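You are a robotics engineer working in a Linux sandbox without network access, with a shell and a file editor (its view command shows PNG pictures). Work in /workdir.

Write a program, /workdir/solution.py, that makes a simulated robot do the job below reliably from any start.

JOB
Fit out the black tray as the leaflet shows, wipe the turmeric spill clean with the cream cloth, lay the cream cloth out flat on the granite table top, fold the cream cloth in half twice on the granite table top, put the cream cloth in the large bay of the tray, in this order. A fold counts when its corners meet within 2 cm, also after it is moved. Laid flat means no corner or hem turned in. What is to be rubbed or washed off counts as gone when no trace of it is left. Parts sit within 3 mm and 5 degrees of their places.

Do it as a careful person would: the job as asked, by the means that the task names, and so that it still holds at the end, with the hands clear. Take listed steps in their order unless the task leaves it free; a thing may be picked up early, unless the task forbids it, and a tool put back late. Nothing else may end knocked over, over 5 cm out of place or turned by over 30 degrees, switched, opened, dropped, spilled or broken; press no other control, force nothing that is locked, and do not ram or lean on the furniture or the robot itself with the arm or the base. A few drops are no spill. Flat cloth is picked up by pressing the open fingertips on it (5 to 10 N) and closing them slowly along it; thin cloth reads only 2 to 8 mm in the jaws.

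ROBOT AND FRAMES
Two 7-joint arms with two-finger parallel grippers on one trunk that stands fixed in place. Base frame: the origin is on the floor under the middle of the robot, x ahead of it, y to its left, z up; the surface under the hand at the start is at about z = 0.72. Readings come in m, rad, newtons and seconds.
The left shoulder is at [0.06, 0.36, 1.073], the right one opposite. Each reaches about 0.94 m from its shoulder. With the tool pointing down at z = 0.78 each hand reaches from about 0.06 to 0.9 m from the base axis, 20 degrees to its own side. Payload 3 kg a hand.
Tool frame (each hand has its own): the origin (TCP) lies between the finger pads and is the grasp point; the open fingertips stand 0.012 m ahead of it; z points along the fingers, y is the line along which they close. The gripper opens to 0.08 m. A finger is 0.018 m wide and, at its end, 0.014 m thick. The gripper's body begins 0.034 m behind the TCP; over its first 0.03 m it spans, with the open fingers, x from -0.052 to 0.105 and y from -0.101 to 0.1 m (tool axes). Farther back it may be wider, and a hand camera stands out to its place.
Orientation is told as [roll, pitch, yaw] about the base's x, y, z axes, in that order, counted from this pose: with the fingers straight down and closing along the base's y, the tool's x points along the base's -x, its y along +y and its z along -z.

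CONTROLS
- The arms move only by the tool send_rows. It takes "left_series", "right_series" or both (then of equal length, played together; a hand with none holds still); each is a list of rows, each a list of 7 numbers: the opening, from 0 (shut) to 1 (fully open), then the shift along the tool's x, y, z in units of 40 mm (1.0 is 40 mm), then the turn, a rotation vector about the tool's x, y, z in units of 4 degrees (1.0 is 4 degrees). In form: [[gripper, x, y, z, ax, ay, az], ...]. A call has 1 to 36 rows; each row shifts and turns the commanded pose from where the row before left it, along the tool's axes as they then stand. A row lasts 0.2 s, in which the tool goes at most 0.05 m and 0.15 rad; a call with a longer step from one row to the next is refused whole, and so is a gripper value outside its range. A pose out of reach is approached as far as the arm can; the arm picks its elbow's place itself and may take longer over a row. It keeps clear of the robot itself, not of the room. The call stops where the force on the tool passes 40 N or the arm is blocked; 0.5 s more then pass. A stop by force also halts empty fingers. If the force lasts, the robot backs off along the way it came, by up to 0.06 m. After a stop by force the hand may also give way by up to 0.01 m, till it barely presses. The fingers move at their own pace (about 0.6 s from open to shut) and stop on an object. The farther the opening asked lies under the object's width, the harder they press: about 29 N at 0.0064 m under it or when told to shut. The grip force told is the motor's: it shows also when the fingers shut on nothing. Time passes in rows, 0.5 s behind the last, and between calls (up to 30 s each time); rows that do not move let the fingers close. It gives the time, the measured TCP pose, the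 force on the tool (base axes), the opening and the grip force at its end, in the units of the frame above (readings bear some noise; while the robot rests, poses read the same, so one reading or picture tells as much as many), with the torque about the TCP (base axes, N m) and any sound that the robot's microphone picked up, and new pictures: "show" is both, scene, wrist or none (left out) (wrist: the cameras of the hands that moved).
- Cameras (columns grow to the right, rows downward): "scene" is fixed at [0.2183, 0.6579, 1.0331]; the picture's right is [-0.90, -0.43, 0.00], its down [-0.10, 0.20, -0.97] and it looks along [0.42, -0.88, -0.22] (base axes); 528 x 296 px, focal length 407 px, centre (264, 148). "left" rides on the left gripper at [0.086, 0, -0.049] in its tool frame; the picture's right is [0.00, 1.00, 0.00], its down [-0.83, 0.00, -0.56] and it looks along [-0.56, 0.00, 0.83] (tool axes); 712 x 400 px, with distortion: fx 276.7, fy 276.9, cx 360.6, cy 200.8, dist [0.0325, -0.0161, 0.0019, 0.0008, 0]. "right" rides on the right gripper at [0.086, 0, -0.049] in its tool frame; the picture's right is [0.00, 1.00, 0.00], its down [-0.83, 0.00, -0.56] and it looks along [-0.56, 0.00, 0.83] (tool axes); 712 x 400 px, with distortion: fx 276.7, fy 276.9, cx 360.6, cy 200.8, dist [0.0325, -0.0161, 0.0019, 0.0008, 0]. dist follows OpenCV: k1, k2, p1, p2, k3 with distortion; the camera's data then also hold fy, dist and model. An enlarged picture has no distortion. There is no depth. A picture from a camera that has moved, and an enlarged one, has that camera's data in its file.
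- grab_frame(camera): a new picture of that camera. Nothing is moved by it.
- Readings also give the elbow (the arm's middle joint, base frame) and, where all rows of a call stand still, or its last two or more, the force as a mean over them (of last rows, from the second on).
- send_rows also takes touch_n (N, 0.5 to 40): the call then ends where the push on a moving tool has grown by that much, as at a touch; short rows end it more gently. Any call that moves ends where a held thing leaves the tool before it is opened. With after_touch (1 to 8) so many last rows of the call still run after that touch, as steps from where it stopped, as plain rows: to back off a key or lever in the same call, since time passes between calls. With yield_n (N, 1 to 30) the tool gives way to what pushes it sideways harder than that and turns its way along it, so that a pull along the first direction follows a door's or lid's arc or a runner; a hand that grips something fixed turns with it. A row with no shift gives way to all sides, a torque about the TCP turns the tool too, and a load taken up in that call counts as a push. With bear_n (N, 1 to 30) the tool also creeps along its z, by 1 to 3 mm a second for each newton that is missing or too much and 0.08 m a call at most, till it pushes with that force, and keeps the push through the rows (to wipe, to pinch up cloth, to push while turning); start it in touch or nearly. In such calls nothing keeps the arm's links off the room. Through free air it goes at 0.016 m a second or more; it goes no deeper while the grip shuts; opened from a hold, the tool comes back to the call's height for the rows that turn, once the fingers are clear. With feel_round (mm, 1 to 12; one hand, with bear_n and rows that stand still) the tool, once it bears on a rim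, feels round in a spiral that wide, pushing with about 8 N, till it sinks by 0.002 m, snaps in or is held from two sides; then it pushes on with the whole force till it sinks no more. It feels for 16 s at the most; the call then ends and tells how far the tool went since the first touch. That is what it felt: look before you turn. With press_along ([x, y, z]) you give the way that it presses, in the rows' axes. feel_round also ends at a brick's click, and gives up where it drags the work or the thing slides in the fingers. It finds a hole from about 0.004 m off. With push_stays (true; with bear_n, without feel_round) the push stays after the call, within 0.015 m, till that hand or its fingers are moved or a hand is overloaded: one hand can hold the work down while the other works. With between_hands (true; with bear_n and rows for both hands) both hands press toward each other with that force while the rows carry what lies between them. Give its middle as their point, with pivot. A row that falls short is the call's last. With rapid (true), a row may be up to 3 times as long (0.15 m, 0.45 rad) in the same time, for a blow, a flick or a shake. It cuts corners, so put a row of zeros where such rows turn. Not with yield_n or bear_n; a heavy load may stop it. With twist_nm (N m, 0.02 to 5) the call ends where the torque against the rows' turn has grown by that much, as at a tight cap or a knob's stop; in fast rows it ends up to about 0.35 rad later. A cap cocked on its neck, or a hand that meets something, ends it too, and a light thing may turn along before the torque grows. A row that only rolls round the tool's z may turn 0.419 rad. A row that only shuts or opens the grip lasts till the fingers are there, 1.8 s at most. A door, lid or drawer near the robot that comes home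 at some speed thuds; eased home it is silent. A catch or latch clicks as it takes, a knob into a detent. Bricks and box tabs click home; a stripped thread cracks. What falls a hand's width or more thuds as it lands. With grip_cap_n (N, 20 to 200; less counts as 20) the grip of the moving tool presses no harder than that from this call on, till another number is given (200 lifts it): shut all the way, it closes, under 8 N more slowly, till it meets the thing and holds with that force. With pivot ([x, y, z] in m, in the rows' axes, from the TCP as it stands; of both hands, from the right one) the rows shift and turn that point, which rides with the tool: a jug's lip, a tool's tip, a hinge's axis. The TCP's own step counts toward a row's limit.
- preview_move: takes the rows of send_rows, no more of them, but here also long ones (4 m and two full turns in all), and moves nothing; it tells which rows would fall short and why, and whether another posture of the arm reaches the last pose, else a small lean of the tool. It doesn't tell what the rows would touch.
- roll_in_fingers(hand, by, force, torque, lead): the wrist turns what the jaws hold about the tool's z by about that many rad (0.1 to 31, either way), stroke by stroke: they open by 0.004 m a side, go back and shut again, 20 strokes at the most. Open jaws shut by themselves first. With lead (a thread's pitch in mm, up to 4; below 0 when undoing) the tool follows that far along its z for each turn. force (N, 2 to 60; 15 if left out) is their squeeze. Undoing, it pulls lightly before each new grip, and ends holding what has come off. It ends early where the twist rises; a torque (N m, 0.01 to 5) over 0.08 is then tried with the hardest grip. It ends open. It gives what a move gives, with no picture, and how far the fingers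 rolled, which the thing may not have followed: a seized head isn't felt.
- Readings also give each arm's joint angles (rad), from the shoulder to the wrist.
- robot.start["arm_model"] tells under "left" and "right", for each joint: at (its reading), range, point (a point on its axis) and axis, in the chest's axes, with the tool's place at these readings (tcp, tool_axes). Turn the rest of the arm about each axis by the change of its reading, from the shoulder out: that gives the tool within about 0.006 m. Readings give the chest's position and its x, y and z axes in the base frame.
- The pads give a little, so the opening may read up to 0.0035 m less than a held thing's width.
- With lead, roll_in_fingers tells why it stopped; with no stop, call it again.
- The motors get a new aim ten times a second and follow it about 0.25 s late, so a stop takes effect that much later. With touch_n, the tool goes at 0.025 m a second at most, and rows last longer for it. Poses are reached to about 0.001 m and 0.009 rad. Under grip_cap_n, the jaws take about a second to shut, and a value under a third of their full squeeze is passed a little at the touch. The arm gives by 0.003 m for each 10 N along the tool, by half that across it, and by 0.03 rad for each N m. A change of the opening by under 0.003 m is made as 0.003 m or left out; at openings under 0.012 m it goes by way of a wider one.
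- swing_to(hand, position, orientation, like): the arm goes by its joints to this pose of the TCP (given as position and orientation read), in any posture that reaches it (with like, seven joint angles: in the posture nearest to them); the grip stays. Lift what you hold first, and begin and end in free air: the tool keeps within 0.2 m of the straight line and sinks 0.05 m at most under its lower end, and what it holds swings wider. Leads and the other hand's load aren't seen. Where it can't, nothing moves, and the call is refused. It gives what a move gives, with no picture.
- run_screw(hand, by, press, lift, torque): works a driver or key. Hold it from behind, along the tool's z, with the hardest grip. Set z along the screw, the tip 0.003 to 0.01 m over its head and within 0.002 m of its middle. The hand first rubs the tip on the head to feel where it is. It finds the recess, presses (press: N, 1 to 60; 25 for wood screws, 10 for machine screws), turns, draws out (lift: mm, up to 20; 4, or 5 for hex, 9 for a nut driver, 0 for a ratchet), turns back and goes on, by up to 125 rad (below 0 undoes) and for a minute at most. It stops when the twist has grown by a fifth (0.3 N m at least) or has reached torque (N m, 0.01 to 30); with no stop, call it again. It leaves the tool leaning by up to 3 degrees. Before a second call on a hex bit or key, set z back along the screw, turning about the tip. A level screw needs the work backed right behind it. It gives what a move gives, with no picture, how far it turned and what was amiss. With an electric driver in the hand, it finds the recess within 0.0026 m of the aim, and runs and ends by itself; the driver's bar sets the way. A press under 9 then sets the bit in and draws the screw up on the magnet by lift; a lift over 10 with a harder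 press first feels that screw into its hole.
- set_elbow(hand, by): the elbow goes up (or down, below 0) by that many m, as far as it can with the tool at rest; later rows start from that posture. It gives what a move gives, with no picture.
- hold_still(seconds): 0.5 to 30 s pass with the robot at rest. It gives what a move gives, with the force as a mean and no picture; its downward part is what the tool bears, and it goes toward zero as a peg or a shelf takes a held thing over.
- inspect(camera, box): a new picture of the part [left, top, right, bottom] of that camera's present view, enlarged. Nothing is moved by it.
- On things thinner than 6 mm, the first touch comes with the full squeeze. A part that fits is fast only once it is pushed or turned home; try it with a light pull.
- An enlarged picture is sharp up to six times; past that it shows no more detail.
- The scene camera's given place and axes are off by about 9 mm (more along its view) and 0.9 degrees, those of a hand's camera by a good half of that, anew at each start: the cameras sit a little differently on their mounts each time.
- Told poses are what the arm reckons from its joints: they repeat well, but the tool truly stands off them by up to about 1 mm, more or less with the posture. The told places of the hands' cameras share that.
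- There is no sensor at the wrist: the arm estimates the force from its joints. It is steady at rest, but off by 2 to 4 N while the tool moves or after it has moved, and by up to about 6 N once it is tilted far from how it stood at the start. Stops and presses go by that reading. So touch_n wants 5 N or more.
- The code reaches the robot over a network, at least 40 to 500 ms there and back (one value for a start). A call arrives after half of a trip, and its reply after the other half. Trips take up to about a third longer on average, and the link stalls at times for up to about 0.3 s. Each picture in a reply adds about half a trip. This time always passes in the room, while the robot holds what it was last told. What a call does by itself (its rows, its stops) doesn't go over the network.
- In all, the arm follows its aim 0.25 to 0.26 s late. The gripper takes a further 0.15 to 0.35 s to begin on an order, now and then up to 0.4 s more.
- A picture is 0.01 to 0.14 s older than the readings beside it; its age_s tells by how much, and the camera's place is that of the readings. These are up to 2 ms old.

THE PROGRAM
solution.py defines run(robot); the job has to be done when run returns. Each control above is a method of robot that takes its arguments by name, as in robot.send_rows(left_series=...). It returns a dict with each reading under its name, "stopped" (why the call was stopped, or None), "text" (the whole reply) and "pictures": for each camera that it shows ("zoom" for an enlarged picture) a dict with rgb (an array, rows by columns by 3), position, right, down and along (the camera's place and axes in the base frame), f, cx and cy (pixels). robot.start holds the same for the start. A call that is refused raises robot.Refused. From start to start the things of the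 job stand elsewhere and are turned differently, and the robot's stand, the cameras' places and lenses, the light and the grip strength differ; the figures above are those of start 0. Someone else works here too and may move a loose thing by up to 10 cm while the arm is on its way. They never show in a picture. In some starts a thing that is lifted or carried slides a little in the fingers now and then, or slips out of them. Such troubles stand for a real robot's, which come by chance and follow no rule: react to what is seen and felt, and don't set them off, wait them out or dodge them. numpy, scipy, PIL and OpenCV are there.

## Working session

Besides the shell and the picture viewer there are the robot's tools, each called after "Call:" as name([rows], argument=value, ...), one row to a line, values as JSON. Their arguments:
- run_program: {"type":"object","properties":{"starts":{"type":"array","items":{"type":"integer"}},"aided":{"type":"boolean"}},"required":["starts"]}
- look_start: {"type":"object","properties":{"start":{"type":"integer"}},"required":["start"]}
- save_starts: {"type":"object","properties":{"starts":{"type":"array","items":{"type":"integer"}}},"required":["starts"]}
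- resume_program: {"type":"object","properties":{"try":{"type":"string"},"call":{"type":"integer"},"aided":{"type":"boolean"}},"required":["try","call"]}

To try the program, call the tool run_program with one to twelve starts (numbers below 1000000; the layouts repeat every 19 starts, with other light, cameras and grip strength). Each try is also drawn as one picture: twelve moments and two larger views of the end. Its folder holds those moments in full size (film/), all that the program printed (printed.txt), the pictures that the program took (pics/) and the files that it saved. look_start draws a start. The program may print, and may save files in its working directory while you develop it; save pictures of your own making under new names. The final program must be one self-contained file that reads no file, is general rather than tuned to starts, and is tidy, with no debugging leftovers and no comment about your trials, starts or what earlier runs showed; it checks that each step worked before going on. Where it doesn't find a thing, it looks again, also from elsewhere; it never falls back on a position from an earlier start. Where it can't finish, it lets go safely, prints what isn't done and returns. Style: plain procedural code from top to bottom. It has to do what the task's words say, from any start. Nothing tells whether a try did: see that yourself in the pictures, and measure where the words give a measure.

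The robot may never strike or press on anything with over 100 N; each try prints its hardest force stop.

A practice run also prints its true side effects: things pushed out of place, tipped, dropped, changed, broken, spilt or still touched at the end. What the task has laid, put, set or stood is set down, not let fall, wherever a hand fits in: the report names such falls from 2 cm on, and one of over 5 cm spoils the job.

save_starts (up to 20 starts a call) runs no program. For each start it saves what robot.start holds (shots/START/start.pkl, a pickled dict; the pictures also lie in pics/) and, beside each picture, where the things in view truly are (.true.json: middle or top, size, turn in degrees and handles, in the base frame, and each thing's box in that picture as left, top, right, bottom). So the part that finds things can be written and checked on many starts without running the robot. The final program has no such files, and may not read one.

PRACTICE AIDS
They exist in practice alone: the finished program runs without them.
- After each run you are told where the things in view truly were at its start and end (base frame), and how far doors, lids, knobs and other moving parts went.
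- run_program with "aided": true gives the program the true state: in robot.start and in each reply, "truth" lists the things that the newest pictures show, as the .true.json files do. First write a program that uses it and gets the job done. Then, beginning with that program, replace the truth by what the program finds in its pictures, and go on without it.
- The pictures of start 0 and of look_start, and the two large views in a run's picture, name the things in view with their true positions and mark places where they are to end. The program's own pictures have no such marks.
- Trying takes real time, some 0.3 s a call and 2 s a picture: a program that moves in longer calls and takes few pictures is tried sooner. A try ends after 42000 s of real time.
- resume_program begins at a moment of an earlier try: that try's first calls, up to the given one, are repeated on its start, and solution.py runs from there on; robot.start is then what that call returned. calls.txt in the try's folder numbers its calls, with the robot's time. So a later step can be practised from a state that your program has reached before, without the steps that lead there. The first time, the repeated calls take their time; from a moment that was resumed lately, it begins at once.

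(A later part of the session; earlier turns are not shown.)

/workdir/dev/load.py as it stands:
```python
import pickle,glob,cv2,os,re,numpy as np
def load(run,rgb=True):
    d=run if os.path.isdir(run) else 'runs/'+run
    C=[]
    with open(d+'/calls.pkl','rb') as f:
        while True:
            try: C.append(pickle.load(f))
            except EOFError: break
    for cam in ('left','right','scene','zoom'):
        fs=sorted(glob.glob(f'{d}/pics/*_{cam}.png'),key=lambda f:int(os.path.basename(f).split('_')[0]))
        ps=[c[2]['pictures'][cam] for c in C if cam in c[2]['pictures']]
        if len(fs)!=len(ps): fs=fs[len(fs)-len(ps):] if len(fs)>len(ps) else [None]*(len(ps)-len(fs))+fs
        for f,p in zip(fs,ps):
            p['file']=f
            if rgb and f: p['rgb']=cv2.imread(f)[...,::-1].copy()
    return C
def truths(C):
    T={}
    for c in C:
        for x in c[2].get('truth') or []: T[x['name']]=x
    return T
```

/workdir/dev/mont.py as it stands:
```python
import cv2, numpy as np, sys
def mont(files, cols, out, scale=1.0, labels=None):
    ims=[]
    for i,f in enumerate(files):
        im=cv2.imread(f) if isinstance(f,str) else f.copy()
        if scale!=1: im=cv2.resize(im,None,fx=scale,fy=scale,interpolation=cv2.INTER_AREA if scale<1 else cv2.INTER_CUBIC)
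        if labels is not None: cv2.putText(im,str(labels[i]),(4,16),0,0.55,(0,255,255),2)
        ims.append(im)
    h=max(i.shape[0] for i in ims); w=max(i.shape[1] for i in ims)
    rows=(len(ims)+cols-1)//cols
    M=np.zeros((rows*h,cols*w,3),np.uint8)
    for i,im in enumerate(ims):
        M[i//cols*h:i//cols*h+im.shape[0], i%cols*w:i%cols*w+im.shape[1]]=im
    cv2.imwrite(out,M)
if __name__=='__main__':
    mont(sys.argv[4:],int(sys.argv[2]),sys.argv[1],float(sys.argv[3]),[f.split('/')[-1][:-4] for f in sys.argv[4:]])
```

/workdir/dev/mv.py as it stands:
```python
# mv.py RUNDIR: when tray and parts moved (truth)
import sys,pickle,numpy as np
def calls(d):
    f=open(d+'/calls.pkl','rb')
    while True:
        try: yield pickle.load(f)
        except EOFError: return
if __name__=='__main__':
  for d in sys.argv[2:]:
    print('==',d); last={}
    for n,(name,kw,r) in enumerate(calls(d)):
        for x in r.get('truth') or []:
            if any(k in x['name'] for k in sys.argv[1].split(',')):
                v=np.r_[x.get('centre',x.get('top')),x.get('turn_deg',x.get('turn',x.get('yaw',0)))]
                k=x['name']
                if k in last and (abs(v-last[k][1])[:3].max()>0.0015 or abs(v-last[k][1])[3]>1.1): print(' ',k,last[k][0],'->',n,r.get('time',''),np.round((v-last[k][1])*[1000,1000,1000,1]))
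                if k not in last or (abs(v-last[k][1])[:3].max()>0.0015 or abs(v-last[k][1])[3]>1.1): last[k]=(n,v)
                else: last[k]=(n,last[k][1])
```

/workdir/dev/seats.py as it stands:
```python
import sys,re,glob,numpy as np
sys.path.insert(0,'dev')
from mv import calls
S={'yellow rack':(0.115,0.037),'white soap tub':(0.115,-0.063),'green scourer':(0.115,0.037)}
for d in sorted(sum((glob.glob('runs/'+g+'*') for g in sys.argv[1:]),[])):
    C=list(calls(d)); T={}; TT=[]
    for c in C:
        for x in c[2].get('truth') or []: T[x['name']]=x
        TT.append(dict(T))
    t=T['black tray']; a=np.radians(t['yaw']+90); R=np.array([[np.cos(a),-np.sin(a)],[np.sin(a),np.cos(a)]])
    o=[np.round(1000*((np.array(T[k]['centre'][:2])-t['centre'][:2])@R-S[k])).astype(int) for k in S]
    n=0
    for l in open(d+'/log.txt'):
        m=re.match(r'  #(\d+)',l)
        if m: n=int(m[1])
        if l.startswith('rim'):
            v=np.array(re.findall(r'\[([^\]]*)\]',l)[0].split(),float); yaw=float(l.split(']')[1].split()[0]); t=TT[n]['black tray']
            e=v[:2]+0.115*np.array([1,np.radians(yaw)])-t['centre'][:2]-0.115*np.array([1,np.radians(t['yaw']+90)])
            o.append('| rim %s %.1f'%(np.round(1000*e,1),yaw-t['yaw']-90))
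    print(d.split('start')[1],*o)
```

```bash
cd /workdir && python3 dev/k.py 083 && grep -v "^  part" runs/083_start432/log.txt | cut -c1-230 | head -90
```

```text
430 | flat(6) | f1 12,-1,2 13,4,14 | dr 2 | fold2 9,5,2 7,-4,2 -5,0,2 =15 | held w4.3 5,-10,5 -3,-7,6 2,5,10 =16 | in w4.2 8,1,-10 -1,-4,-12 43,-7,-46 =63 | stowed 5,8,-2 -1,2,-4 9,-10,-4 =19
431 | flat(5) | f1 0,0,6 1,-1,12 | dr 4 | fold2 -2,0,2 -2,-10,2 -4,-6,4 =10 | held w4.7 0,1,2 -8,2,1 -3,3,4 =8 | in w4.3 2,-24,-21 -6,-32,-20 45,-20,-61 =78 | stowed -1,-2,-3 -6,-10,1 3,-10,-5 =12
432 | RuntimeError: the rack would not sit in its place
433 | flat(7) | f1 2,-1,13 -4,19,12 | dr 4 | fold2 -1,16,4 -2,0,4 -6,5,7 =17 | held w4.4 15,-3,10 1,0,13 8,2,19 =21 | in w4.4 15,-1,-1 2,-6,3 16,-23,-11 =30 | stowed 13,1,-4 1,-9,-5 7,-11,-10 =16
434 | flat(5) | f1 -1,-2,9 2,1,13 | dr 2 | fold2 -1,1,1 1,-5,2 1,1,4 =6 | held w4.5 1,1,1 -5,-1,0 2,-2,5 =9 | in w4.2 3,-11,-9 -6,-13,-13 6,-21,-20 =30 | stowed 0,-1,-2 -5,-4,-4 2,-4,-5 =8
435 | flat(5) | f1 -5,-1,6 3,0,14 | dr 2 | fold2 -1,-1,2 1,-4,2 4,0,5 =6 | held w4.4 -1,0,3 -3,-1,3 2,-5,8 =10 | in w4.3 -1,-7,-6 -4,-10,-7 1,-8,-13 =15 | stowed -4,0,-2 -5,-2,-4 2,1,-5 =8
436 | flat(5) | f1 -5,-3,6 1,-1,13 | dr 3 | fold2 -3,-1,2 1,-4,2 5,-2,5 =9 | held w4.8 -2,1,7 -4,-2,7 0,-6,11 =13 | in w4.4 -1,-14,-12 -4,-16,-13 4,-20,-26 =33 | stowed -3,-2,-4 -4,-3,-5 0,-1,-7 =7
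437 | flat(5) | f1 -7,0,1 5,1,14 | dr 5 | fold2 1,2,2 1,-6,3 6,-4,5 =9 | held w4.6 2,-1,3 -5,-2,2 -2,-6,8 =10 | in w4.4 0,-2,-5 -7,-9,-6 -5,-5,-10 =13 | stowed -1,1,-2 -6,-5,-3 0,-3,-5 =8
438 | flat(5) | f1 0,0,7 2,2,14 | dr 3 | fold2 -2,1,1 0,-3,2 -3,5,3 =9 | held w4.9 1,1,3 -2,0,4 7,2,9 =12 | in w4.6 -1,-7,-7 -3,-11,-4 6,-15,-8 =18 | stowed 0,-2,-2 -1,-8,-4 8,-9,-5 =13
443 | flat(5) | f1 0,2,1 5,6,14 | dr 1 | fold2 0,5,2 -1,-5,4 -3,1,5 =10 | held w4.5 5,-3,6 -4,0,7 4,2,10 =11 | in w4.2 9,-5,-7 0,-14,-12 7,-14,-9 =18 | stowed 5,0,-2 -3,-6,-8 6,-8,-10 =14
445 | flat(7) | f1 -8,-1,-13 7,-1,-8 | dr 3 | fold2 6,4,5 8,-2,0 13,-3,2 =13 | held w5.0 4,-6,6 -4,-9,-8 -6,-14,-2 =16 | in w4.5 5,2,-7 -4,18,-3 -3,10,-18 =21 | stowed 4,3,-4 -4,16,6 -7,20,-3 =21
447 | flat(6) | f1 -5,-2,10 4,0,13 | dr 3 | fold2 0,1,2 -2,1,3 4,4,5 =8 | held w4.7 -1,-3,7 3,1,8 5,-5,11 =13 | in w4.4 -1,-7,-13 0,-10,-11 9,-15,-21 =27 | stowed -2,2,-2 1,-2,-2 6,-1,-4 =9
  #1 1.8 send_ {'show': 'wrist'} L [0.5996, 0.2003, 0.9997] [0.0, 0.448, 0.0] F[0.8, 0.4, -0.8] w0.08 R [0.5996, -0.2001, 0.9999] [0.0, 0.45, 0.002] F[1.1, -0.4, -0.1] w0.08 
  #2 5.7 send_ {'show': 'wrist'} L [0.5801, 0.36, 0.901] [0.0, 0.004, -1.497] F[-0.4, -1.1, 0.2] w0.08 R [0.5801, -0.3601, 0.9006] [0.002, -0.002, 1.499] F[0.2, 1.2, 0.3] w0.08 
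  #3 8.5 send_ {'show': 'wrist'} L [0.4197, 0.1903, 0.9003] [0.003, -0.003, -2.704] F[1.2, -0.7, 0.4] w0.08 R [0.4202, -0.1902, 0.8993] [-0.004, 0.002, 2.7] F[0.3, 0.5, 1.4] w0.08 
  #4 12.8 send_ {'show': 'wrist'} L [0.3594, 0.3599, 0.9003] [-0.002, -0.002, -0.499] F[1.3, -0.2, 0.3] w0.08 R [0.3595, -0.3596, 0.9003] [-0.003, 0.002, 0.499] F[0.6, 0.5, 0.3] w0.08 
  #5 15.3 send_ {'show': 'wrist'} L [0.4598, 0.1997, 1.0397] [0.005, -0.152, 0.0] F[-0.3, -0.4, -1.0] w0.08 R [0.4607, -0.1993, 1.0395] [-0.002, -0.15, 0.0] F[-0.4, 0.0, 0.6] w0.08 
mount [ 0.0011  0.0059  0.0092 -0.0004 -0.0031 -0.0056] [47.5    69.9375 86.3125]
mount [-0.0017  0.0032  0.0016  0.0005  0.      0.0027] [66.3125 68.9609 71.625 ]
leaflet [0.8188 0.13   0.72  ]
STAGE begun 5 15.3
TRUTH begun [[0.616, 0.398, 0.725], [0.469, 0.225, 0.724], [0.544, 0.367, 0.722], [0.777, 0.502, 0.721]] 0.56 0.749
  #6 25.2 send_  L [0.3803, 0.4399, 0.9894] [-0.005, 0.0, 0.002] F[-0.4, -1.1, -0.2] w0.08 
  #7 29.8 send_  R [0.7648, -0.2997, 0.839] [-0.001, -0.005, 2.433] F[0.6, 0.9, 0.5] w0.08 
  #8 grab_frame right ([[0.616, 0.398, 0.725], [0.469, 0.225, 0.724], [0.544, 0.367, 0.722], [0.777, 0.502, 0.721]], 0.56) SPILL
  #9 31.0 send_  R [0.7649, -0.2993, 0.88] [-0.001, -0.005, 2.431] F[0.4, 0.3, -0.5] w0.08 
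  #10 35.5 send_  R [0.4601, -0.1995, 1.0399] [-0.001, -0.154, -0.002] F[1.0, -0.9, 1.1] w0.08 
  #11 grab_frame right ([[0.616, 0.398, 0.725], [0.469, 0.225, 0.724], [0.544, 0.367, 0.722], [0.777, 0.502, 0.721]], 0.56) SPILL
  #12 38.8 send_  R [0.7676, -0.2793, 0.8386] [0.002, 0.0, 0.002] F[0.2, -0.6, 0.9] w0.08 
  #13 grab_frame right ([[0.616, 0.398, 0.725], [0.469, 0.225, 0.724], [0.544, 0.367, 0.722], [0.777, 0.502, 0.721]], 0.56) SPILL
rim [ 0.6442 -0.2843  0.72  ] 0.28 [60. 40.] 104
tray [[ 0.6445 -0.2844]
 [ 0.6447 -0.2841]
 [ 0.6445 -0.284 ]] -0.10404228452928889
grasp rack {'cost': np.float64(-0.6292453172185926), 'hand': 'right', 'position': array([ 0.7403, -0.0966,  0.752 ]), 'width': 0.06999999999999999, 'direct': True, 'roll': 0, 'gap': np.float64(0.031166616523966285)} 0.801025277980
  #14 40.1 send_  R [0.768, -0.2792, 0.8814] [0.002, 0.0, 0.002] F[0.8, -0.6, 0.7] w0.08 
  #15 42.0 send_  R [0.7397, -0.0958, 0.8789] [-0.004, 0.004, 0.803] F[1.0, -0.5, 2.1] w0.08 
  #16 43.2 send_  R [0.7399, -0.0974, 0.8119] [0.005, -0.003, 0.801] F[1.6, -0.6, 0.1] w0.08 
  #17 grab_frame right ([[0.616, 0.398, 0.725], [0.469, 0.225, 0.724], [0.544, 0.367, 0.722], [0.777, 0.502, 0.721]], 0.56) SPILL
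  #18 44.7 send_  R [0.7406, -0.0982, 0.7799] [-0.004, 0.0, 0.784] F[-0.8, 0.1, 1.4] w0.07 
  #19 46.4 send_ {'touch_n': 10} R [0.7414, -0.098, 0.7512] [-0.004, 0.0, 0.784] F[0.9, -0.6, 0.9] w0.07 
  #20 48.6 send_ {'grip_cap_n': 25} R [0.7412, -0.0978, 0.7517] [0.003, 0.003, 0.783] F[1.5, -1.1, 0.6] w0.0513 
  #21 49.7 hold_ {'seconds': 0.5} 
  #22 51.0 send_  R [0.7408, -0.0975, 0.7961] [0.005, 0.003, 0.783] F[0.7, 0.1, 1.1] w0.0513 
  #23 53.5 send_  R [0.7241, -0.2478, 0.7956] [0.002, 0.004, 1.567] F[0.8, -1.0, 0.9] w0.0342 stopped in row 9 (right hand): the held thing left the tool; the commanded pose is now the measured one
  #24 54.5 hold_ {'seconds': 0.5} 
  #25 grab_frame right ([[0.616, 0.398, 0.725], [0.469, 0.225, 0.724], [0.544, 0.367, 0.722], [0.777, 0.502, 0.721]], 0.56) SPILL
  #26 56.4 send_  R [0.7239, -0.248, 0.7956] [0.002, 0.004, 1.567] F[-0.5, 0.0, 0.9] w0.08 
  #27 57.6 send_  R [0.7244, -0.2474, 0.826] [0.0, 0.004, 1.567] F[-0.3, 0.0, 0.3] w0.08 
  #28 58.6 send_  R [0.7241, -0.2476, 0.8794] [0.002, 0.003, 1.569] F[0.5, 0.5, 0.2] w0.08 
  #29 62.0 send_  R [0.4599, -0.1992, 1.0403] [0.004, -0.155, -0.005] F[0.5, -0.9, 1.6] w0.08 
  #30 grab_frame right ([[0.616, 0.398, 0.725], [0.469, 0.225, 0.724], [0.544, 0.367, 0.722], [0.777, 0.502, 0.721]], 0.56) SPILL
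grasp rack {'cost': np.float64(-0.6643667035958044), 'hand': 'right', 'position': array([ 0.7219, -0.2176,  0.752 ]), 'width': 0.06999999999999999, 'direct': True, 'roll': 0, 'gap': np.float64(0.10828278669933636)} 1.1755027099647
  #31 65.3 send_  R [0.7215, -0.2178, 0.878] [0.003, 0.007, 1.176] F[0.2, -0.5, 0.4] w0.08 
  #32 66.5 send_  R [0.7219, -0.2176, 0.8128] [-0.002, -0.002, 1.176] F[0.9, 0.7, 0.5] w0.08 
  #33 grab_frame right ([[0.616, 0.398, 0.725], [0.469, 0.225, 0.724], [0.544, 0.367, 0.722], [0.777, 0.502, 0.721]], 0.56) SPILL
  #34 67.7 send_  R [0.7223, -0.2173, 0.8803] [-0.002, -0.002, 1.176] F[1.5, 1.4, 0.1] w0.08 
  #35 70.5 send_  R [0.4601, -0.2002, 1.0397] [0.003, -0.148, 0.002] F[0.8, 0.2, 0.5] w0.08 
  #36 grab_frame right ([[0.616, 0.398, 0.725], [0.469, 0.225, 0.724], [0.544, 0.367, 0.722], [0.777, 0.502, 0.721]], 0.56) SPILL
grasp rack {'cost': np.float64(-0.6632472109536937), 'hand': 'right', 'position': array([ 0.7221, -0.2178,  0.752 ]), 'width': 0.06999999999999999, 'direct': True, 'roll': 0, 'gap': np.float64(0.108156587139255)} 1.180763666532863
  #37 73.5 send_  R [0.7221, -0.2186, 0.8807] [-0.002, 0.002, 1.178] F[-0.4, -0.2, -0.1] w0.08 
  #38 74.7 send_  R [0.7224, -0.2182, 0.8115] [-0.001, 0.004, 1.178] F[-0.3, 0.5, -0.1] w0.08 
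  #39 grab_frame right ([[0.616, 0.398, 0.725], [0.469, 0.225, 0.724], [0.544, 0.367, 0.722], [0.777, 0.502, 0.721]], 0.56) SPILL
  #40 75.9 send_  R [0.7223, -0.2186, 0.8793] [-0.001, 0.004, 1.178] F[0.2, 0.1, 1.2] w0.08 
  #41 78.8 send_  R [0.4594, -0.2014, 1.0408] [0.007, -0.152, 0.003] F[0.2, 0.2, 0.9] w0.08 
  #42 grab_frame right ([[0.616, 0.398, 0.725], [0.469, 0.225, 0.724], [0.544, 0.367, 0.722], [0.777, 0.502, 0.721]], 0.56) SPILL
grasp rack {'cost': np.float64(-0.6641577361612647), 'hand': 'right', 'position': array([ 0.7223, -0.2178,  0.752 ]), 'width': 0.06999999999999999, 'direct': True, 'roll': 0, 'gap': np.float64(0.10792577556290874)} 1.1760606269298
  #43 81.8 send_  R [0.7224, -0.2181, 0.8806] [0.002, 0.004, 1.178] F[0.0, 0.3, 2.1] w0.08 
  #44 83.0 send_  R [0.7226, -0.2181, 0.8117] [0.0, 0.002, 1.175] F[0.2, 0.4, 1.0] w0.08 
  #45 grab_frame right ([[0.616, 0.398, 0.725], [0.469, 0.225, 0.724], [0.544, 0.367, 0.722], [0.777, 0.502, 0.721]], 0.56) SPILL
  #46 84.3 send_  R [0.7218, -0.2184, 0.8789] [-0.002, -0.002, 1.174] F[0.1, 0.0, 1.2] w0.08 
  #47 87.1 send_  R [0.4603, -0.1989, 1.0405] [-0.003, -0.152, 0.0] F[1.8, 0.8, 0.8] w0.08 
  #48 grab_frame right ([[0.616, 0.398, 0.725], [0.469, 0.225, 0.724], [0.544, 0.367, 0.722], [0.777, 0.502, 0.721]], 0.56) SPILL
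grasp rack {'cost': np.float64(-0.6628304705470658), 'hand': 'right', 'position': array([ 0.7221, -0.2176,  0.752 ]), 'width': 0.06999999999999999, 'direct': True, 'roll': 0, 'gap': np.float64(0.10826312678791918)} 1.1830702098618
  #49 90.2 send_  R [0.7222, -0.2182, 0.8798] [0.0, 0.002, 1.183] F[-0.2, -0.4, 0.4] w0.08 
  #50 91.3 send_  R [0.7213, -0.2176, 0.8112] [0.0, 0.002, 1.182] F[0.1, -1.0, 2.2] w0.08 
  #51 grab_frame right ([[0.616, 0.398, 0.725], [0.469, 0.225, 0.724], [0.544, 0.367, 0.722], [0.777, 0.502, 0.721]], 0.56) SPILL
  #52 92.6 send_  R [0.7207, -0.2168, 0.8806] [-0.002, 0.002, 1.183] F[0.3, 1.2, 0.5] w0.08 
  #53 95.4 send_  R [0.4612, -0.2015, 1.0404] [0.004, -0.149, 0.001] F[0.8, 0.2, -0.6] w0.08 
  #54 grab_frame right ([[0.616, 0.398, 0.725], [0.469, 0.225, 0.724], [0.544, 0.367, 0.722], [0.777, 0.502, 0.721]], 0.56) SPILL
grasp rack {'cost': np.float64(-0.6639024197492418), 'hand': 'right', 'position': array([ 0.7222, -0.2176,  0.752 ]), 'width': 0.06999999999999999, 'direct': True, 'roll': 0, 'gap': np.float64(0.10800307040585552)} 1.1777298807958
  #55 98.6 send_  R [0.7218, -0.2174, 0.8794] [0.005, -0.004, 1.178] F[0.3, 0.4, 1.2] w0.08 
  #56 99.8 send_  R [0.722, -0.2184, 0.8122] [-0.004, 0.002, 1.178] F[-0.1, 0.0, 1.0] w0.08 
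  #57 grab_frame right ([[0.616, 0.398, 0.725], [0.469, 0.225, 0.724], [0.544, 0.367, 0.722], [0.777, 0.502, 0.721]], 0.56) SPILL
  #58 101.1 send_  R [0.7226, -0.2181, 0.8792] [-0.004, 0.002, 1.177] F[1.1, 0.8, 0.1] w0.08 
  #59 104.0 send_  R [0.4603, -0.1995, 1.0414] [0.005, -0.152, 0.0] F[-0.4, -1.0, 0.9] w0.08 
  #60 grab_frame right ([[0.616, 0.398, 0.725], [0.469, 0.225, 0.724], [0.544, 0.367, 0.722], [0.777, 0.502, 0.721]], 0.56) SPILL
grasp rack {'cost': np.float64(-0.6635380250264006), 'hand': 'right', 'position': array([ 0.7222, -0.2181,  0.752 ]), 'width': 0.06999999999999999, 'direct': True, 'roll': 0, 'gap': np.float64(0.10808176881137835)} 1.1788667948112
  #61 106.9 send_  R [0.7209, -0.2197, 0.8798] [0.005, 0.007, 1.18] F[-0.2, 0.1, 0.5] w0.08 
  #62 108.1 send_  R [0.723, -0.2178, 0.8111] [-0.002, 0.0, 1.178] F[0.9, 0.2, 0.3] w0.08 
  #63 grab_frame right ([[0.616, 0.398, 0.725], [0.469, 0.225, 0.724], [0.544, 0.367, 0.722], [0.777, 0.502, 0.721]], 0.56) SPILL
  #64 109.6 send_  R [0.7225, -0.2184, 0.8801] [-0.003, -0.001, 1.178] F[1.3, 0.2, 1.3] w0.08 
  #65 112.4 send_  R [0.4604, -0.1994, 1.0396] [0.002, -0.152, -0.002] F[0.7, -0.1, 0.3] w0.08 
  #66 grab_frame right ([[0.616, 0.398, 0.725], [0.469, 0.225, 0.724], [0.544, 0.367, 0.722], [0.777, 0.502, 0.721]], 0.56) SPILL
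grasp rack {'cost': np.float64(-0.6643485660056875), 'hand': 'right', 'position': array([ 0.7225, -0.2176,  0.752 ]), 'width': 0.06999999999999999, 'direct': True, 'roll': 0, 'gap': np.float64(0.10767151566839792)} 1.1754042925539
  #67 115.8 send_  R [0.7224, -0.2177, 0.8795] [0.0, 0.0, 1.178] F[0.1, -0.7, 0.5] w0.08 
  #68 117.0 send_  R [0.7219, -0.2171, 0.8123] [0.0, 0.0, 1.178] F[0.9, 0.7, 0.1] w0.08 
  #69 grab_frame right ([[0.616, 0.398, 0.725], [0.469, 0.225, 0.724], [0.544, 0.367, 0.722], [0.777, 0.502, 0.721]], 0.56) SPILL
Traceback (most recent call last):
  File "solution.py", line 1818, in run
    step()
    ~~~~^^
```

View /workdir/runs/083_start432/film.png

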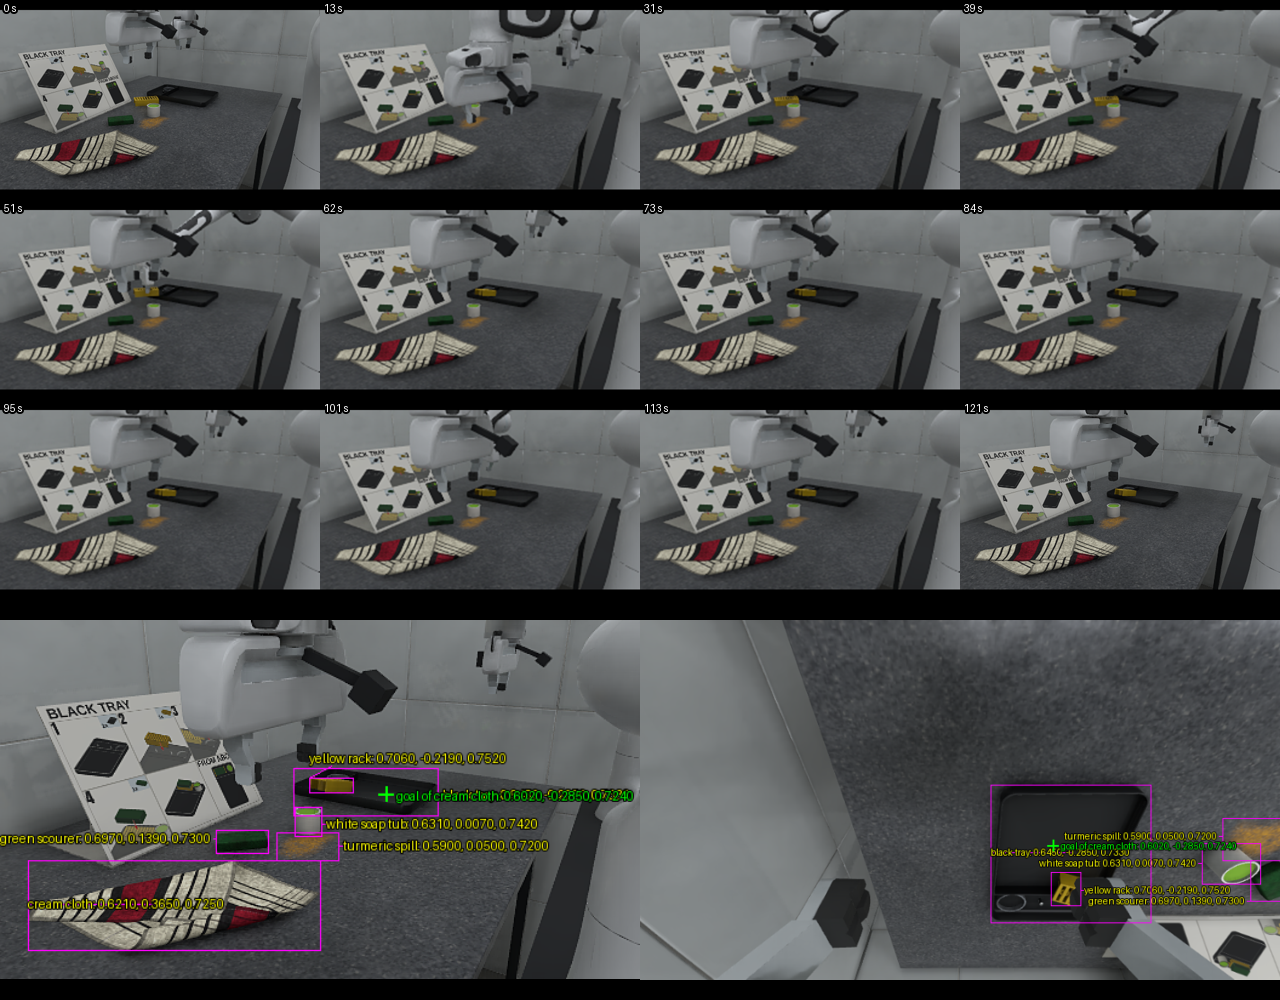

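```bash
cd /workdir && for f in runs/*/log.txt; do n=$(grep -c "held thing left" $f); if [ $n -gt 0 ]; then echo $f; grep "held thing left" $f | cut -c1-150; fi; done 2>/dev/null | awk '{print}' | grep -B1 -E "w0\.0[1-5]" | grep -v "^--" | cut -c1-140 | tail -60; ls runs | wc -l; grep -l "^standing" runs/*/log.txt | wc -l
```

```text
runs/016_start133/log.txt
  #11 24.4 send_ {'bear_n': 8} L [0.5362, 0.3616, 0.7343] [0.002, -0.003, -2.142] F[-0.9, 1.2, 0.9] w0.0114 R [0.4055, 0.1607, 0.7345] [-0.0
runs/016_start171/log.txt
  #11 20.1 send_ {'bear_n': 8} L [0.5361, 0.3674, 0.7346] [0.0, 0.011, -2.18] F[-1.9, -0.4, 2.1] w0.0117 R [0.4003, 0.172, 0.7346] [-0.002, 
runs/017_start190/log.txt
  #11 21.2 send_ {'bear_n': 8} L [0.534, 0.3578, 0.7343] [0.005, -0.002, -2.131] F[-0.5, -1.7, -2.9] w0.0101 R [0.4078, 0.1589, 0.7355] [-0.
runs/017_start95/log.txt
  #55 113.9 send_ {'bear_n': 6} R [0.5307, -0.0694, 0.7363] [0.007, -0.003, -0.005] F[-0.6, -0.4, 2.2] w0.0148 stopped in row 10 (right hand
runs/019_start114/log.txt
  #50 121.4 send_ {'bear_n': 10} L [0.4521, 0.2001, 0.735] [0.005, 0.0, -1.49] F[0.2, -0.9, 3.9] w0.0235 R [0.4599, 0.0785, 0.7345] [-0.012,
runs/019_start133/log.txt
  #51 111.5 send_ {'bear_n': 16} L [0.4517, 0.2072, 0.7351] [0.01, 0.0, -1.562] F[0.2, 0.2, 1.1] w0.0201 R [0.4557, 0.0842, 0.7346] [-0.023,
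runs/019_start228/log.txt
  #11 17.6 send_ {'bear_n': 8} L [0.534, 0.3647, 0.7345] [0.007, 0.0, -2.148] F[-0.1, 0.2, 2.2] w0.0143 R [0.4026, 0.166, 0.7349] [0.0, -0.0
runs/019_start247/log.txt
  #52 118.4 send_ {'bear_n': 16} L [0.4555, 0.2254, 0.7356] [0.009, 0.0, -1.724] F[-1.9, -2.4, 1.2] w0.0139 R [0.4384, 0.1048, 0.7337] [-0.0
runs/019_start57/log.txt
  #50 103.1 send_ {'bear_n': 10} L [0.4462, 0.2253, 0.7353] [-0.003, 0.005, -1.723] F[1.3, 1.8, 1.5] w0.0228 R [0.4296, 0.1044, 0.7346] [-0.
runs/066_start38/log.txt
  #40 82.0 send_  R [0.7047, -0.2215, 0.8045] [0.003, -0.004, 1.398] F[0.3, 0.9, 0.9] w0.0252 stopped in row 7 (right hand): the held thing 
runs/068_start15/log.txt
  #177 389.9 send_ {'bear_n': 8} L [0.7113, 0.2344, 0.734] [-0.002, 0.002, -1.585] F[-0.2, 0.3, 2.4] w0.0188 R [0.7087, -0.084, 0.7342] [0.0
runs/068_start2/log.txt
  #21 61.4 send_  L [0.4918, -0.0015, 0.7907] [0.004, -0.002, -0.552] F[-0.9, 1.3, 0.5] w0.0186 stopped in row 15 (left hand): the held thin
runs/068_start8/log.txt
  #17 51.3 send_  R [0.6826, -0.1054, 0.7954] [0.0, 0.0, -0.14] F[1.5, -0.1, -1.6] w0.036 stopped in row 3 (right hand): the held thing left
  #53 101.8 send_  R [0.4815, -0.1156, 0.7958] [-0.004, -0.002, 0.536] F[0.0, 1.2, -0.2] w0.0 stopped in row 5 (right hand): the held thing 
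  #94 164.4 send_  L [0.4802, 0.0009, 0.8063] [0.007, 0.003, -0.15] F[-1.4, 0.3, -0.5] w0.0143 stopped in row 14 (left hand): the held thing
runs/074_start392/log.txt
  #61 122.8 send_  R [0.4677, 0.0093, 0.8053] [0.0, -0.005, 1.571] F[0.2, 0.6, -2.1] w0.0408 stopped in row 3 (right hand): the held thing l
runs/076_start405/log.txt
  #18 43.4 send_  R [0.6586, -0.377, 0.7959] [-0.002, 0.002, 1.501] F[-1.4, -0.1, -0.6] w0.038 stopped in row 7 (right hand): the held thing
  #105 178.4 send_  R [0.5377, -0.2599, 0.7815] [0.003, -0.009, 1.054] F[0.1, 1.0, 1.2] w0.0175 stopped in row 11 (right hand): the held thi
runs/082_start419/log.txt
  #39 81.4 send_  R [0.7055, 0.0315, 0.8046] [-0.003, -0.002, 1.288] F[-1.1, -1.2, -0.1] w0.0461 stopped in row 3 (right hand): the held thi
runs/083_start432/log.txt
  #23 53.5 send_  R [0.7241, -0.2478, 0.7956] [0.002, 0.004, 1.567] F[0.8, -1.0, 0.9] w0.0342 stopped in row 9 (right hand): the held thing 
runs/083_start447/log.txt
  #64 123.3 send_  L [0.5237, 0.004, 0.7815] [0.005, 0.002, -0.122] F[2.1, 0.0, -0.5] w0.0232 stopped in row 20 (left hand): the held thing 
241
64
```

```bash
cd /workdir && ls runs/083_start432/pics | head -50; cat dev/tail.py; grep "  part" runs/083_start432/log.txt | head -40
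```

```text
000_left.json
000_left.png
000_right.json
000_right.png
000_scene.json
000_scene.png
001_left.json
001_left.png
001_right.json
001_right.png
002_left.json
002_left.png
002_right.json
002_right.png
004_left.json
004_left.png
004_right.json
004_right.png
005_left.json
005_left.png
005_right.json
005_right.png
007_left.json
007_left.png
007_right.json
007_right.png
011_right.json
011_right.png
015_right.json
015_right.png
018_right.json
018_right.png
022_right.json
022_right.png
032_right.json
032_right.png
039_right.json
039_right.png
042_right.json
042_right.png
046_right.json
046_right.png
050_right.json
050_right.png
054_right.json
054_right.png
057_right.json
057_right.png
061_right.json
061_right.png
# tail.py RUNS n cols W [crop]: the last n hand pictures of resumed runs
import sys,glob,cv2,os; sys.path.insert(0,'dev')
from mont import mont
a=sys.argv; ims=[];L=[]
for r in a[1].split(','):
  fs=sorted(glob.glob(f'runs/{r}_*/pics/*_left*.png')+glob.glob(f'runs/{r}_*/pics/*_right*.png'),key=lambda f:int(os.path.basename(f).split('_')[0]))
  for f in fs[-int(a[2]):]:
    im=cv2.imread(f)[::-1,::-1]
    x0,y0,x1,y1=map(int,a[5:9]) if len(a)>5 else (150,0,560,300); im=im[y0:y1,x0:x1]
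    W=int(a[4]); ims.append(cv2.resize(im,(W,W*im.shape[0]//im.shape[1]),interpolation=cv2.INTER_AREA)); L.append(r+' '+os.path.basename(f)[:5])
mont(ims,int(a[3]),'view/a.png',1,L)
  part scourer [0.6674 0.145  0.752 ] 44.7 2.77 0.0
  part scourer [0.6953 0.1384 0.72  ] 47.0 0.97 0.0
  part rack [ 0.7357 -0.0965  0.724 ] 43.6 1.2 0.0
  part rack [ 0.74   -0.1001  0.72  ] 43.6 1.18 0.0
  part tub [0.6265 0.0092 0.724 ] 25.7 0.31 0.0
  part tub [0.6297 0.0067 0.72  ] 25.7 0.3 0.0
  part scourer [0.667  0.1103 0.752 ] 44.7 3.71 0.0
  part scourer [0.6943 0.1405 0.72  ] 46.5 0.79 0.0
  part rack [ 0.7357 -0.0979  0.724 ] 46.0 1.18 0.0
  part rack [ 0.74   -0.0967  0.72  ] 46.0 1.14 0.0
  part tub [0.6267 0.0064 0.724 ] 89.9 0.41 0.0
  part tub [0.63   0.0091 0.72  ] 89.9 0.38 0.0
  part scourer [0.6671 0.1103 0.752 ] 44.9 3.66 0.0
  part scourer [0.6945 0.1406 0.72  ] 46.9 0.98 0.0
  part rack [ 0.736  -0.0978  0.724 ] 45.9 1.15 0.0
  part rack [ 0.7403 -0.0966  0.72  ] 45.9 1.11 0.0
  part tub [0.6269 0.0068 0.724 ] 89.6 0.42 0.0
  part tub [0.6302 0.0094 0.72  ] 89.6 0.4 0.0
  part rack [ 0.7399 -0.1012  0.724 ] 45.1 0.6 0.42
  part scourer [0.7023 0.0786 0.752 ] 54.3 4.34 0.44
  part scourer [0.698  0.1283 0.72  ] 160.6 9.73 0.44
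  part rack [ 0.7401 -0.0988  0.724 ] 44.9 1.23 0.0
  part rack [ 0.7407 -0.098   0.72  ] 44.9 0.47 0.0
  part tub [0.6319 0.002  0.724 ] 81.0 0.35 0.47
  part tub [0.6302 0.0086 0.72  ] 81.0 0.35 0.47
  part scourer [0.6664 0.1104 0.752 ] 44.7 3.65 0.0
  part scourer [0.6936 0.1405 0.72  ] 46.6 0.87 0.0
  part rack [ 0.7178 -0.2174  0.724 ] 67.4 2.58 0.0
  part rack [ 0.7219 -0.2176  0.72  ] 67.4 2.61 0.0
  part tub [0.6268 0.0069 0.724 ] 159.0 0.42 0.0
  part tub [0.6301 0.0096 0.72  ] 159.0 0.4 0.0
  part rack [ 0.7047 -0.2136  0.724 ] 83.9 9.46 0.24
  part rack [ 0.7044 -0.213   0.72  ] 83.8 11.33 0.24
  part scourer [0.6666 0.1103 0.752 ] 44.7 3.63 0.0
  part scourer [0.6938 0.1407 0.72  ] 46.6 0.76 0.0
  part rack [ 0.7181 -0.2176  0.724 ] 67.7 2.5 0.0
  part rack [ 0.7221 -0.2178  0.72  ] 67.7 2.52 0.0
  part tub [0.6267 0.007  0.724 ] 155.4 0.38 0.0
  part tub [0.6299 0.0097 0.72  ] 155.4 0.36 0.0
  part rack [ 0.7047 -0.2136  0.724 ] 84.0 9.34 0.24
```

```bash
cd /workdir && python3 - <<'E'
import sys,cv2; sys.path.insert(0,'dev')
from mont import mont
ims=[cv2.imread(f'runs/083_start432/pics/{n}.png')[::-1,::-1] for n in ('007_left','011_right','022_right','032_right','039_right','042_right')]
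mont(ims,2,'view/a.png',1,['7L','11','22','32','39','42'])
E
grep -A14 "held thing left" runs/083_start447/log.txt | grep -v "^  part" | cut -c1-200
```

```text
  #64 123.3 send_  L [0.5237, 0.004, 0.7815] [0.005, 0.002, -0.122] F[2.1, 0.0, -0.5] w0.0232 stopped in row 20 (left hand): the held thing left the tool; the commanded pose is now the measured one
  #65 124.5 hold_ {'seconds': 0.5} 
  #66 126.4 send_  L [0.5238, 0.004, 0.7816] [0.005, 0.002, -0.12] F[2.3, 0.1, -0.7] w0.08 
  #67 127.6 send_  L [0.5241, 0.0045, 0.8118] [0.005, 0.002, -0.12] F[-1.1, -0.6, 0.3] w0.08 
  #68 128.7 send_  L [0.5235, 0.0045, 0.8796] [0.005, 0.002, -0.12] F[2.3, -0.3, 0.6] w0.08 
  #69 132.6 send_  L [0.3819, 0.4394, 0.9897] [0.001, 0.003, -0.002] F[-0.3, 0.4, 1.1] w0.08 
  #70 134.9 send_  R [0.4597, -0.1993, 1.0396] [-0.002, -0.148, 0.0] F[-0.2, 0.1, 1.4] w0.08 
  #71 grab_frame right ([[0.667, 0.45, 0.725], [0.451, 0.378, 0.724], [0.588, 0.46, 0.722], [0.858, 0.458, 0.721]], 0.57) SPILL
grasp scourer {'cost': np.float64(-0.46042506937701333), 'hand': 'right', 'position': array([0.5289, 0.0415, 0.738 ]), 'width': 0.068, 'direct': True, 'roll': 0, 'gap': np.float64(0.18212687789941903)
  #72 140.0 send_  R [0.5295, 0.0413, 0.8806] [-0.002, 0.003, 2.597] F[0.9, -1.0, 1.7] w0.08 
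  #73 141.5 send_  R [0.5279, 0.0418, 0.7988] [-0.002, 0.002, 2.585] F[1.5, -0.7, 1.7] w0.08 
  #74 grab_frame right ([[0.667, 0.45, 0.725], [0.451, 0.378, 0.724], [0.588, 0.46, 0.722], [0.858, 0.458, 0.721]], 0.57) SPILL
```

View /workdir/view/a.png

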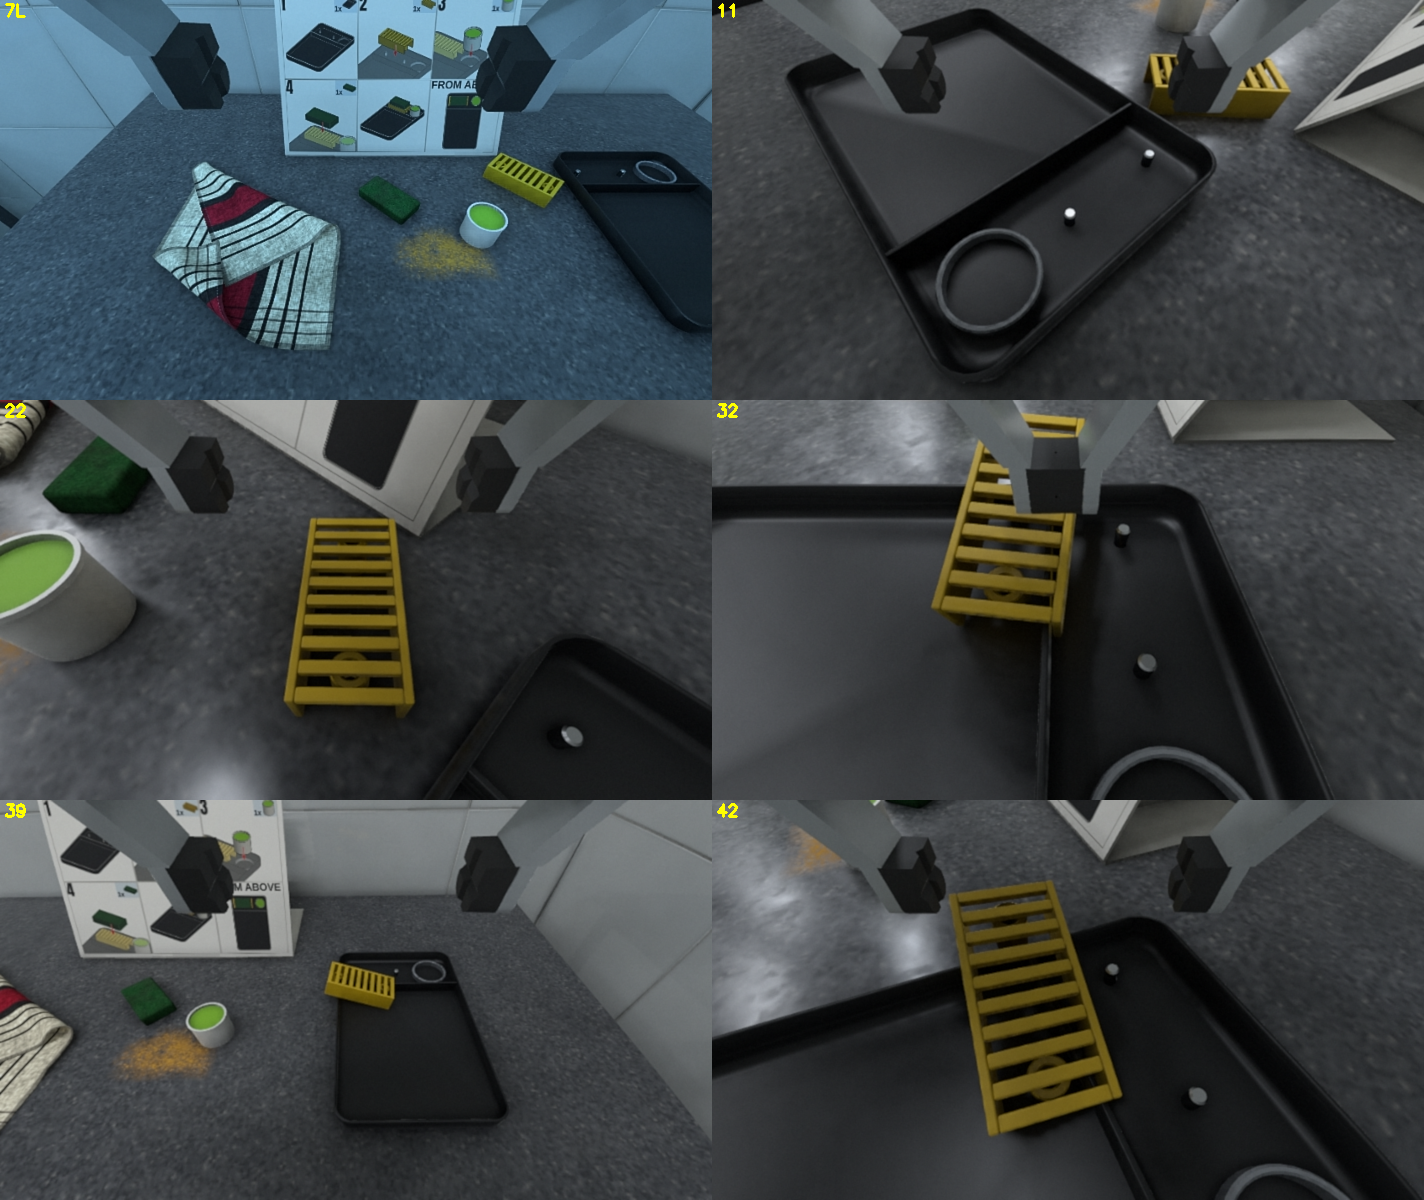

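```bash
cd /workdir && python3 dev/top.py 083 stowed 0.14; python3 dev/seats.py 083; cat dev/k.py
```

```text
430 [ 0 -1] [ 1 -1] [1 0] | rim [0.5 0.3] 0.4 | rim [0.3 0.6] 0.2 | rim [0.9 0.5] 0.2 | rim [0.8 0.3] -0.5 | rim [ 1.1 -0.1] -0.5 | rim [0.6 0.9] -0.0 | rim [-0.3  1. ] 0.0 | rim [ 1.9 -0.7] -0.5
431 [0 1] [1 0] [0 2] | rim [1.8 1.6] 0.2 | rim [1.8 1.4] 0.0 | rim [1.3 1. ] 0.1 | rim [4.7 0.1] -0.5 | rim [ 4.2 -0.6] -0.5 | rim [ 1.5 -0.8] -0.8 | rim [ 1.6 -1.3] -0.8 | rim [4.9 0.6] 0.2
432 [-54  29] [-129  355] [-63 387] | rim [-0.8  1.3] 0.3
433 [ 0 -1] [ 0 -1] [ 2 -1] | rim [-0.8  2.6] 0.1 | rim [-0.5  2.5] 0.1 | rim [-0.5  2.7] 0.3 | rim [-1.2  2.8] 0.1 | rim [-0.8  2.5] 0.0 | rim [-2.1  2.4] 0.4 | rim [-1.8  2.3] 0.5 | rim [-1.4  1.1] -0.2
434 [1 0] [2 0] [1 1] | rim [ 1.8 -0.7] 0.1 | rim [ 2.1 -0.4] -0.0 | rim [2.1 0.1] 0.5 | rim [ 1.6 -1. ] 0.2 | rim [ 1.7 -0.6] 0.2 | rim [ 1.5 -0.1] 0.5 | rim [ 1.6 -0.2] 0.3 | rim [ 1.8 -0.9] 0.2
435 [0 0] [ 0 -1] [2 0] | rim [-0.9  0.4] 0.2 | rim [-1.   0.8] 0.2 | rim [-0.4  0.6] 0.3 | rim [ 0.6 -0.7] 0.2 | rim [ 1.1 -0.2] -0.3 | rim [ 0.8 -0.5] -0.6 | rim [ 0.4 -0.5] -0.6 | rim [ 0.2 -0.9] -0.1
436 [ 1 -1] [ 0 -1] [1 0] | rim [-0.9  1.6] 0.1 | rim [-1.2  1.7] 0.2 | rim [-0.8  1.6] 0.3 | rim [-0.2  0.8] 0.2 | rim [-0.4  1.3] 0.2 | rim [-0.7  3.3] 0.3 | rim [-0.4  3.2] 0.2 | rim [0.3 1.2] -0.1
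437 [0 0] [1 0] [2 0] | rim [1.4 1.6] 0.4 | rim [1.2 1.9] 0.4 | rim [2.2 2.5] 0.8 | rim [1.8 0.7] 0.0 | rim [1.7 1.3] 0.0 | rim [1.1 0.8] -0.1 | rim [1.1 0.8] -0.3 | rim [1.5 0.7] 0.2
438 [1 0] [1 0] [2 0] | rim [1.3 0.4] -0.0 | rim [1.4 0.8] -0.0 | rim [2.6 0.6] 1.2 | rim [ 2.8 -0.5] -0.5 | rim [ 2.5 -0.7] -0.0 | rim [ 3.3 -0.2] -0.3 | rim [ 0.7 -0.4] -0.8 | rim [1.8 0.4] -0.1
443 [ 1 -1] [ 1 -1] [ 2 -1] | rim [-1.1 -1.4] 0.2 | rim [-1.  -1.3] 0.2 | rim [-1.  -0.8] 0.3 | rim [-1.4 -1.5] -0.5 | rim [ 0.6 -1.7] -0.4 | rim [-0.1 -1.7] 0.1 | rim [-1.  -1.6] 0.1 | rim [ 0.6 -2.5] -0.7
445 [ 1 -1] [ 1 -1] [ 2 -1] | rim [-0.7  1.6] 0.3 | rim [-0.2  1.3] 0.4 | rim [-0.2  1.1] 0.3 | rim [0.8 0.1] 0.0 | rim [1.  0.1] 0.0 | rim [0.2 2.5] -0.2 | rim [-0.1  1.5] 0.3 | rim [1.1 0.2] -0.2
447 [ 0 -1] [ 0 -1] [1 0] | rim [-0.6  1.5] 0.0 | rim [0.1 1.8] -0.2 | rim [-1.2  2.3] -0.0 | rim [-0.5  1.4] -0.1 | rim [0.4 1.2] -0.6 | rim [-0.   1.3] -0.2 | rim [-0.7  1.8] 0.4 | rim [-0.5  0.7] -0.2
# k.py RUNGLOB : corner offsets (from c2, the bottom one) at each stage
import sys,re,glob,itertools,numpy as np
def cs(l): return np.array(eval(l[l.index('[['):l.index(']]')+2]))*1000
def gap(c): return round(max(np.linalg.norm(a-b) for a,b in itertools.combinations(c,2)))
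def f(v): return ','.join('%d'%round(x) for x in v)
def rel(c): return ' '.join(f(c[i]-c[2]) for i in (3,0,1))+' =%d'%gap(c)
for d in sorted(glob.glob('runs/'+sys.argv[1]+'*')):
    o=[d.split('start')[1]]; n=0; w=''
    for l in open(d+'/log.txt'):
        if l.startswith('VAR'): o.append(l[4:].strip())
        if l.startswith('sheet'): n+=1
        if l.startswith('WIDTH'): w=l.split()[-1]
        if l.startswith('TRUTH flat'): o.append('flat(%d)'%n)
        if l.startswith('TRUTH fold1'):
            c=cs(l); o.append('f1 '+f(c[0]-c[1])+' '+f(c[3]-c[2]))
        if l.startswith('drawn'): o.append('dr %.0f'%(1000*float(l.split()[1])))
        for t in ('fold2','held','in','rel ','stowed','patted'):
            if l.startswith('TRUTH '+t): o.append(t+(' w%.1f '%(1000*float(w)) if t in('held','in') else ' ')+rel(cs(l)))
        if l.startswith(('Runtime','System','Value','Key','Type','Index','Name')): o.append(l.strip()[:60])
    print(' | '.join(o))
```

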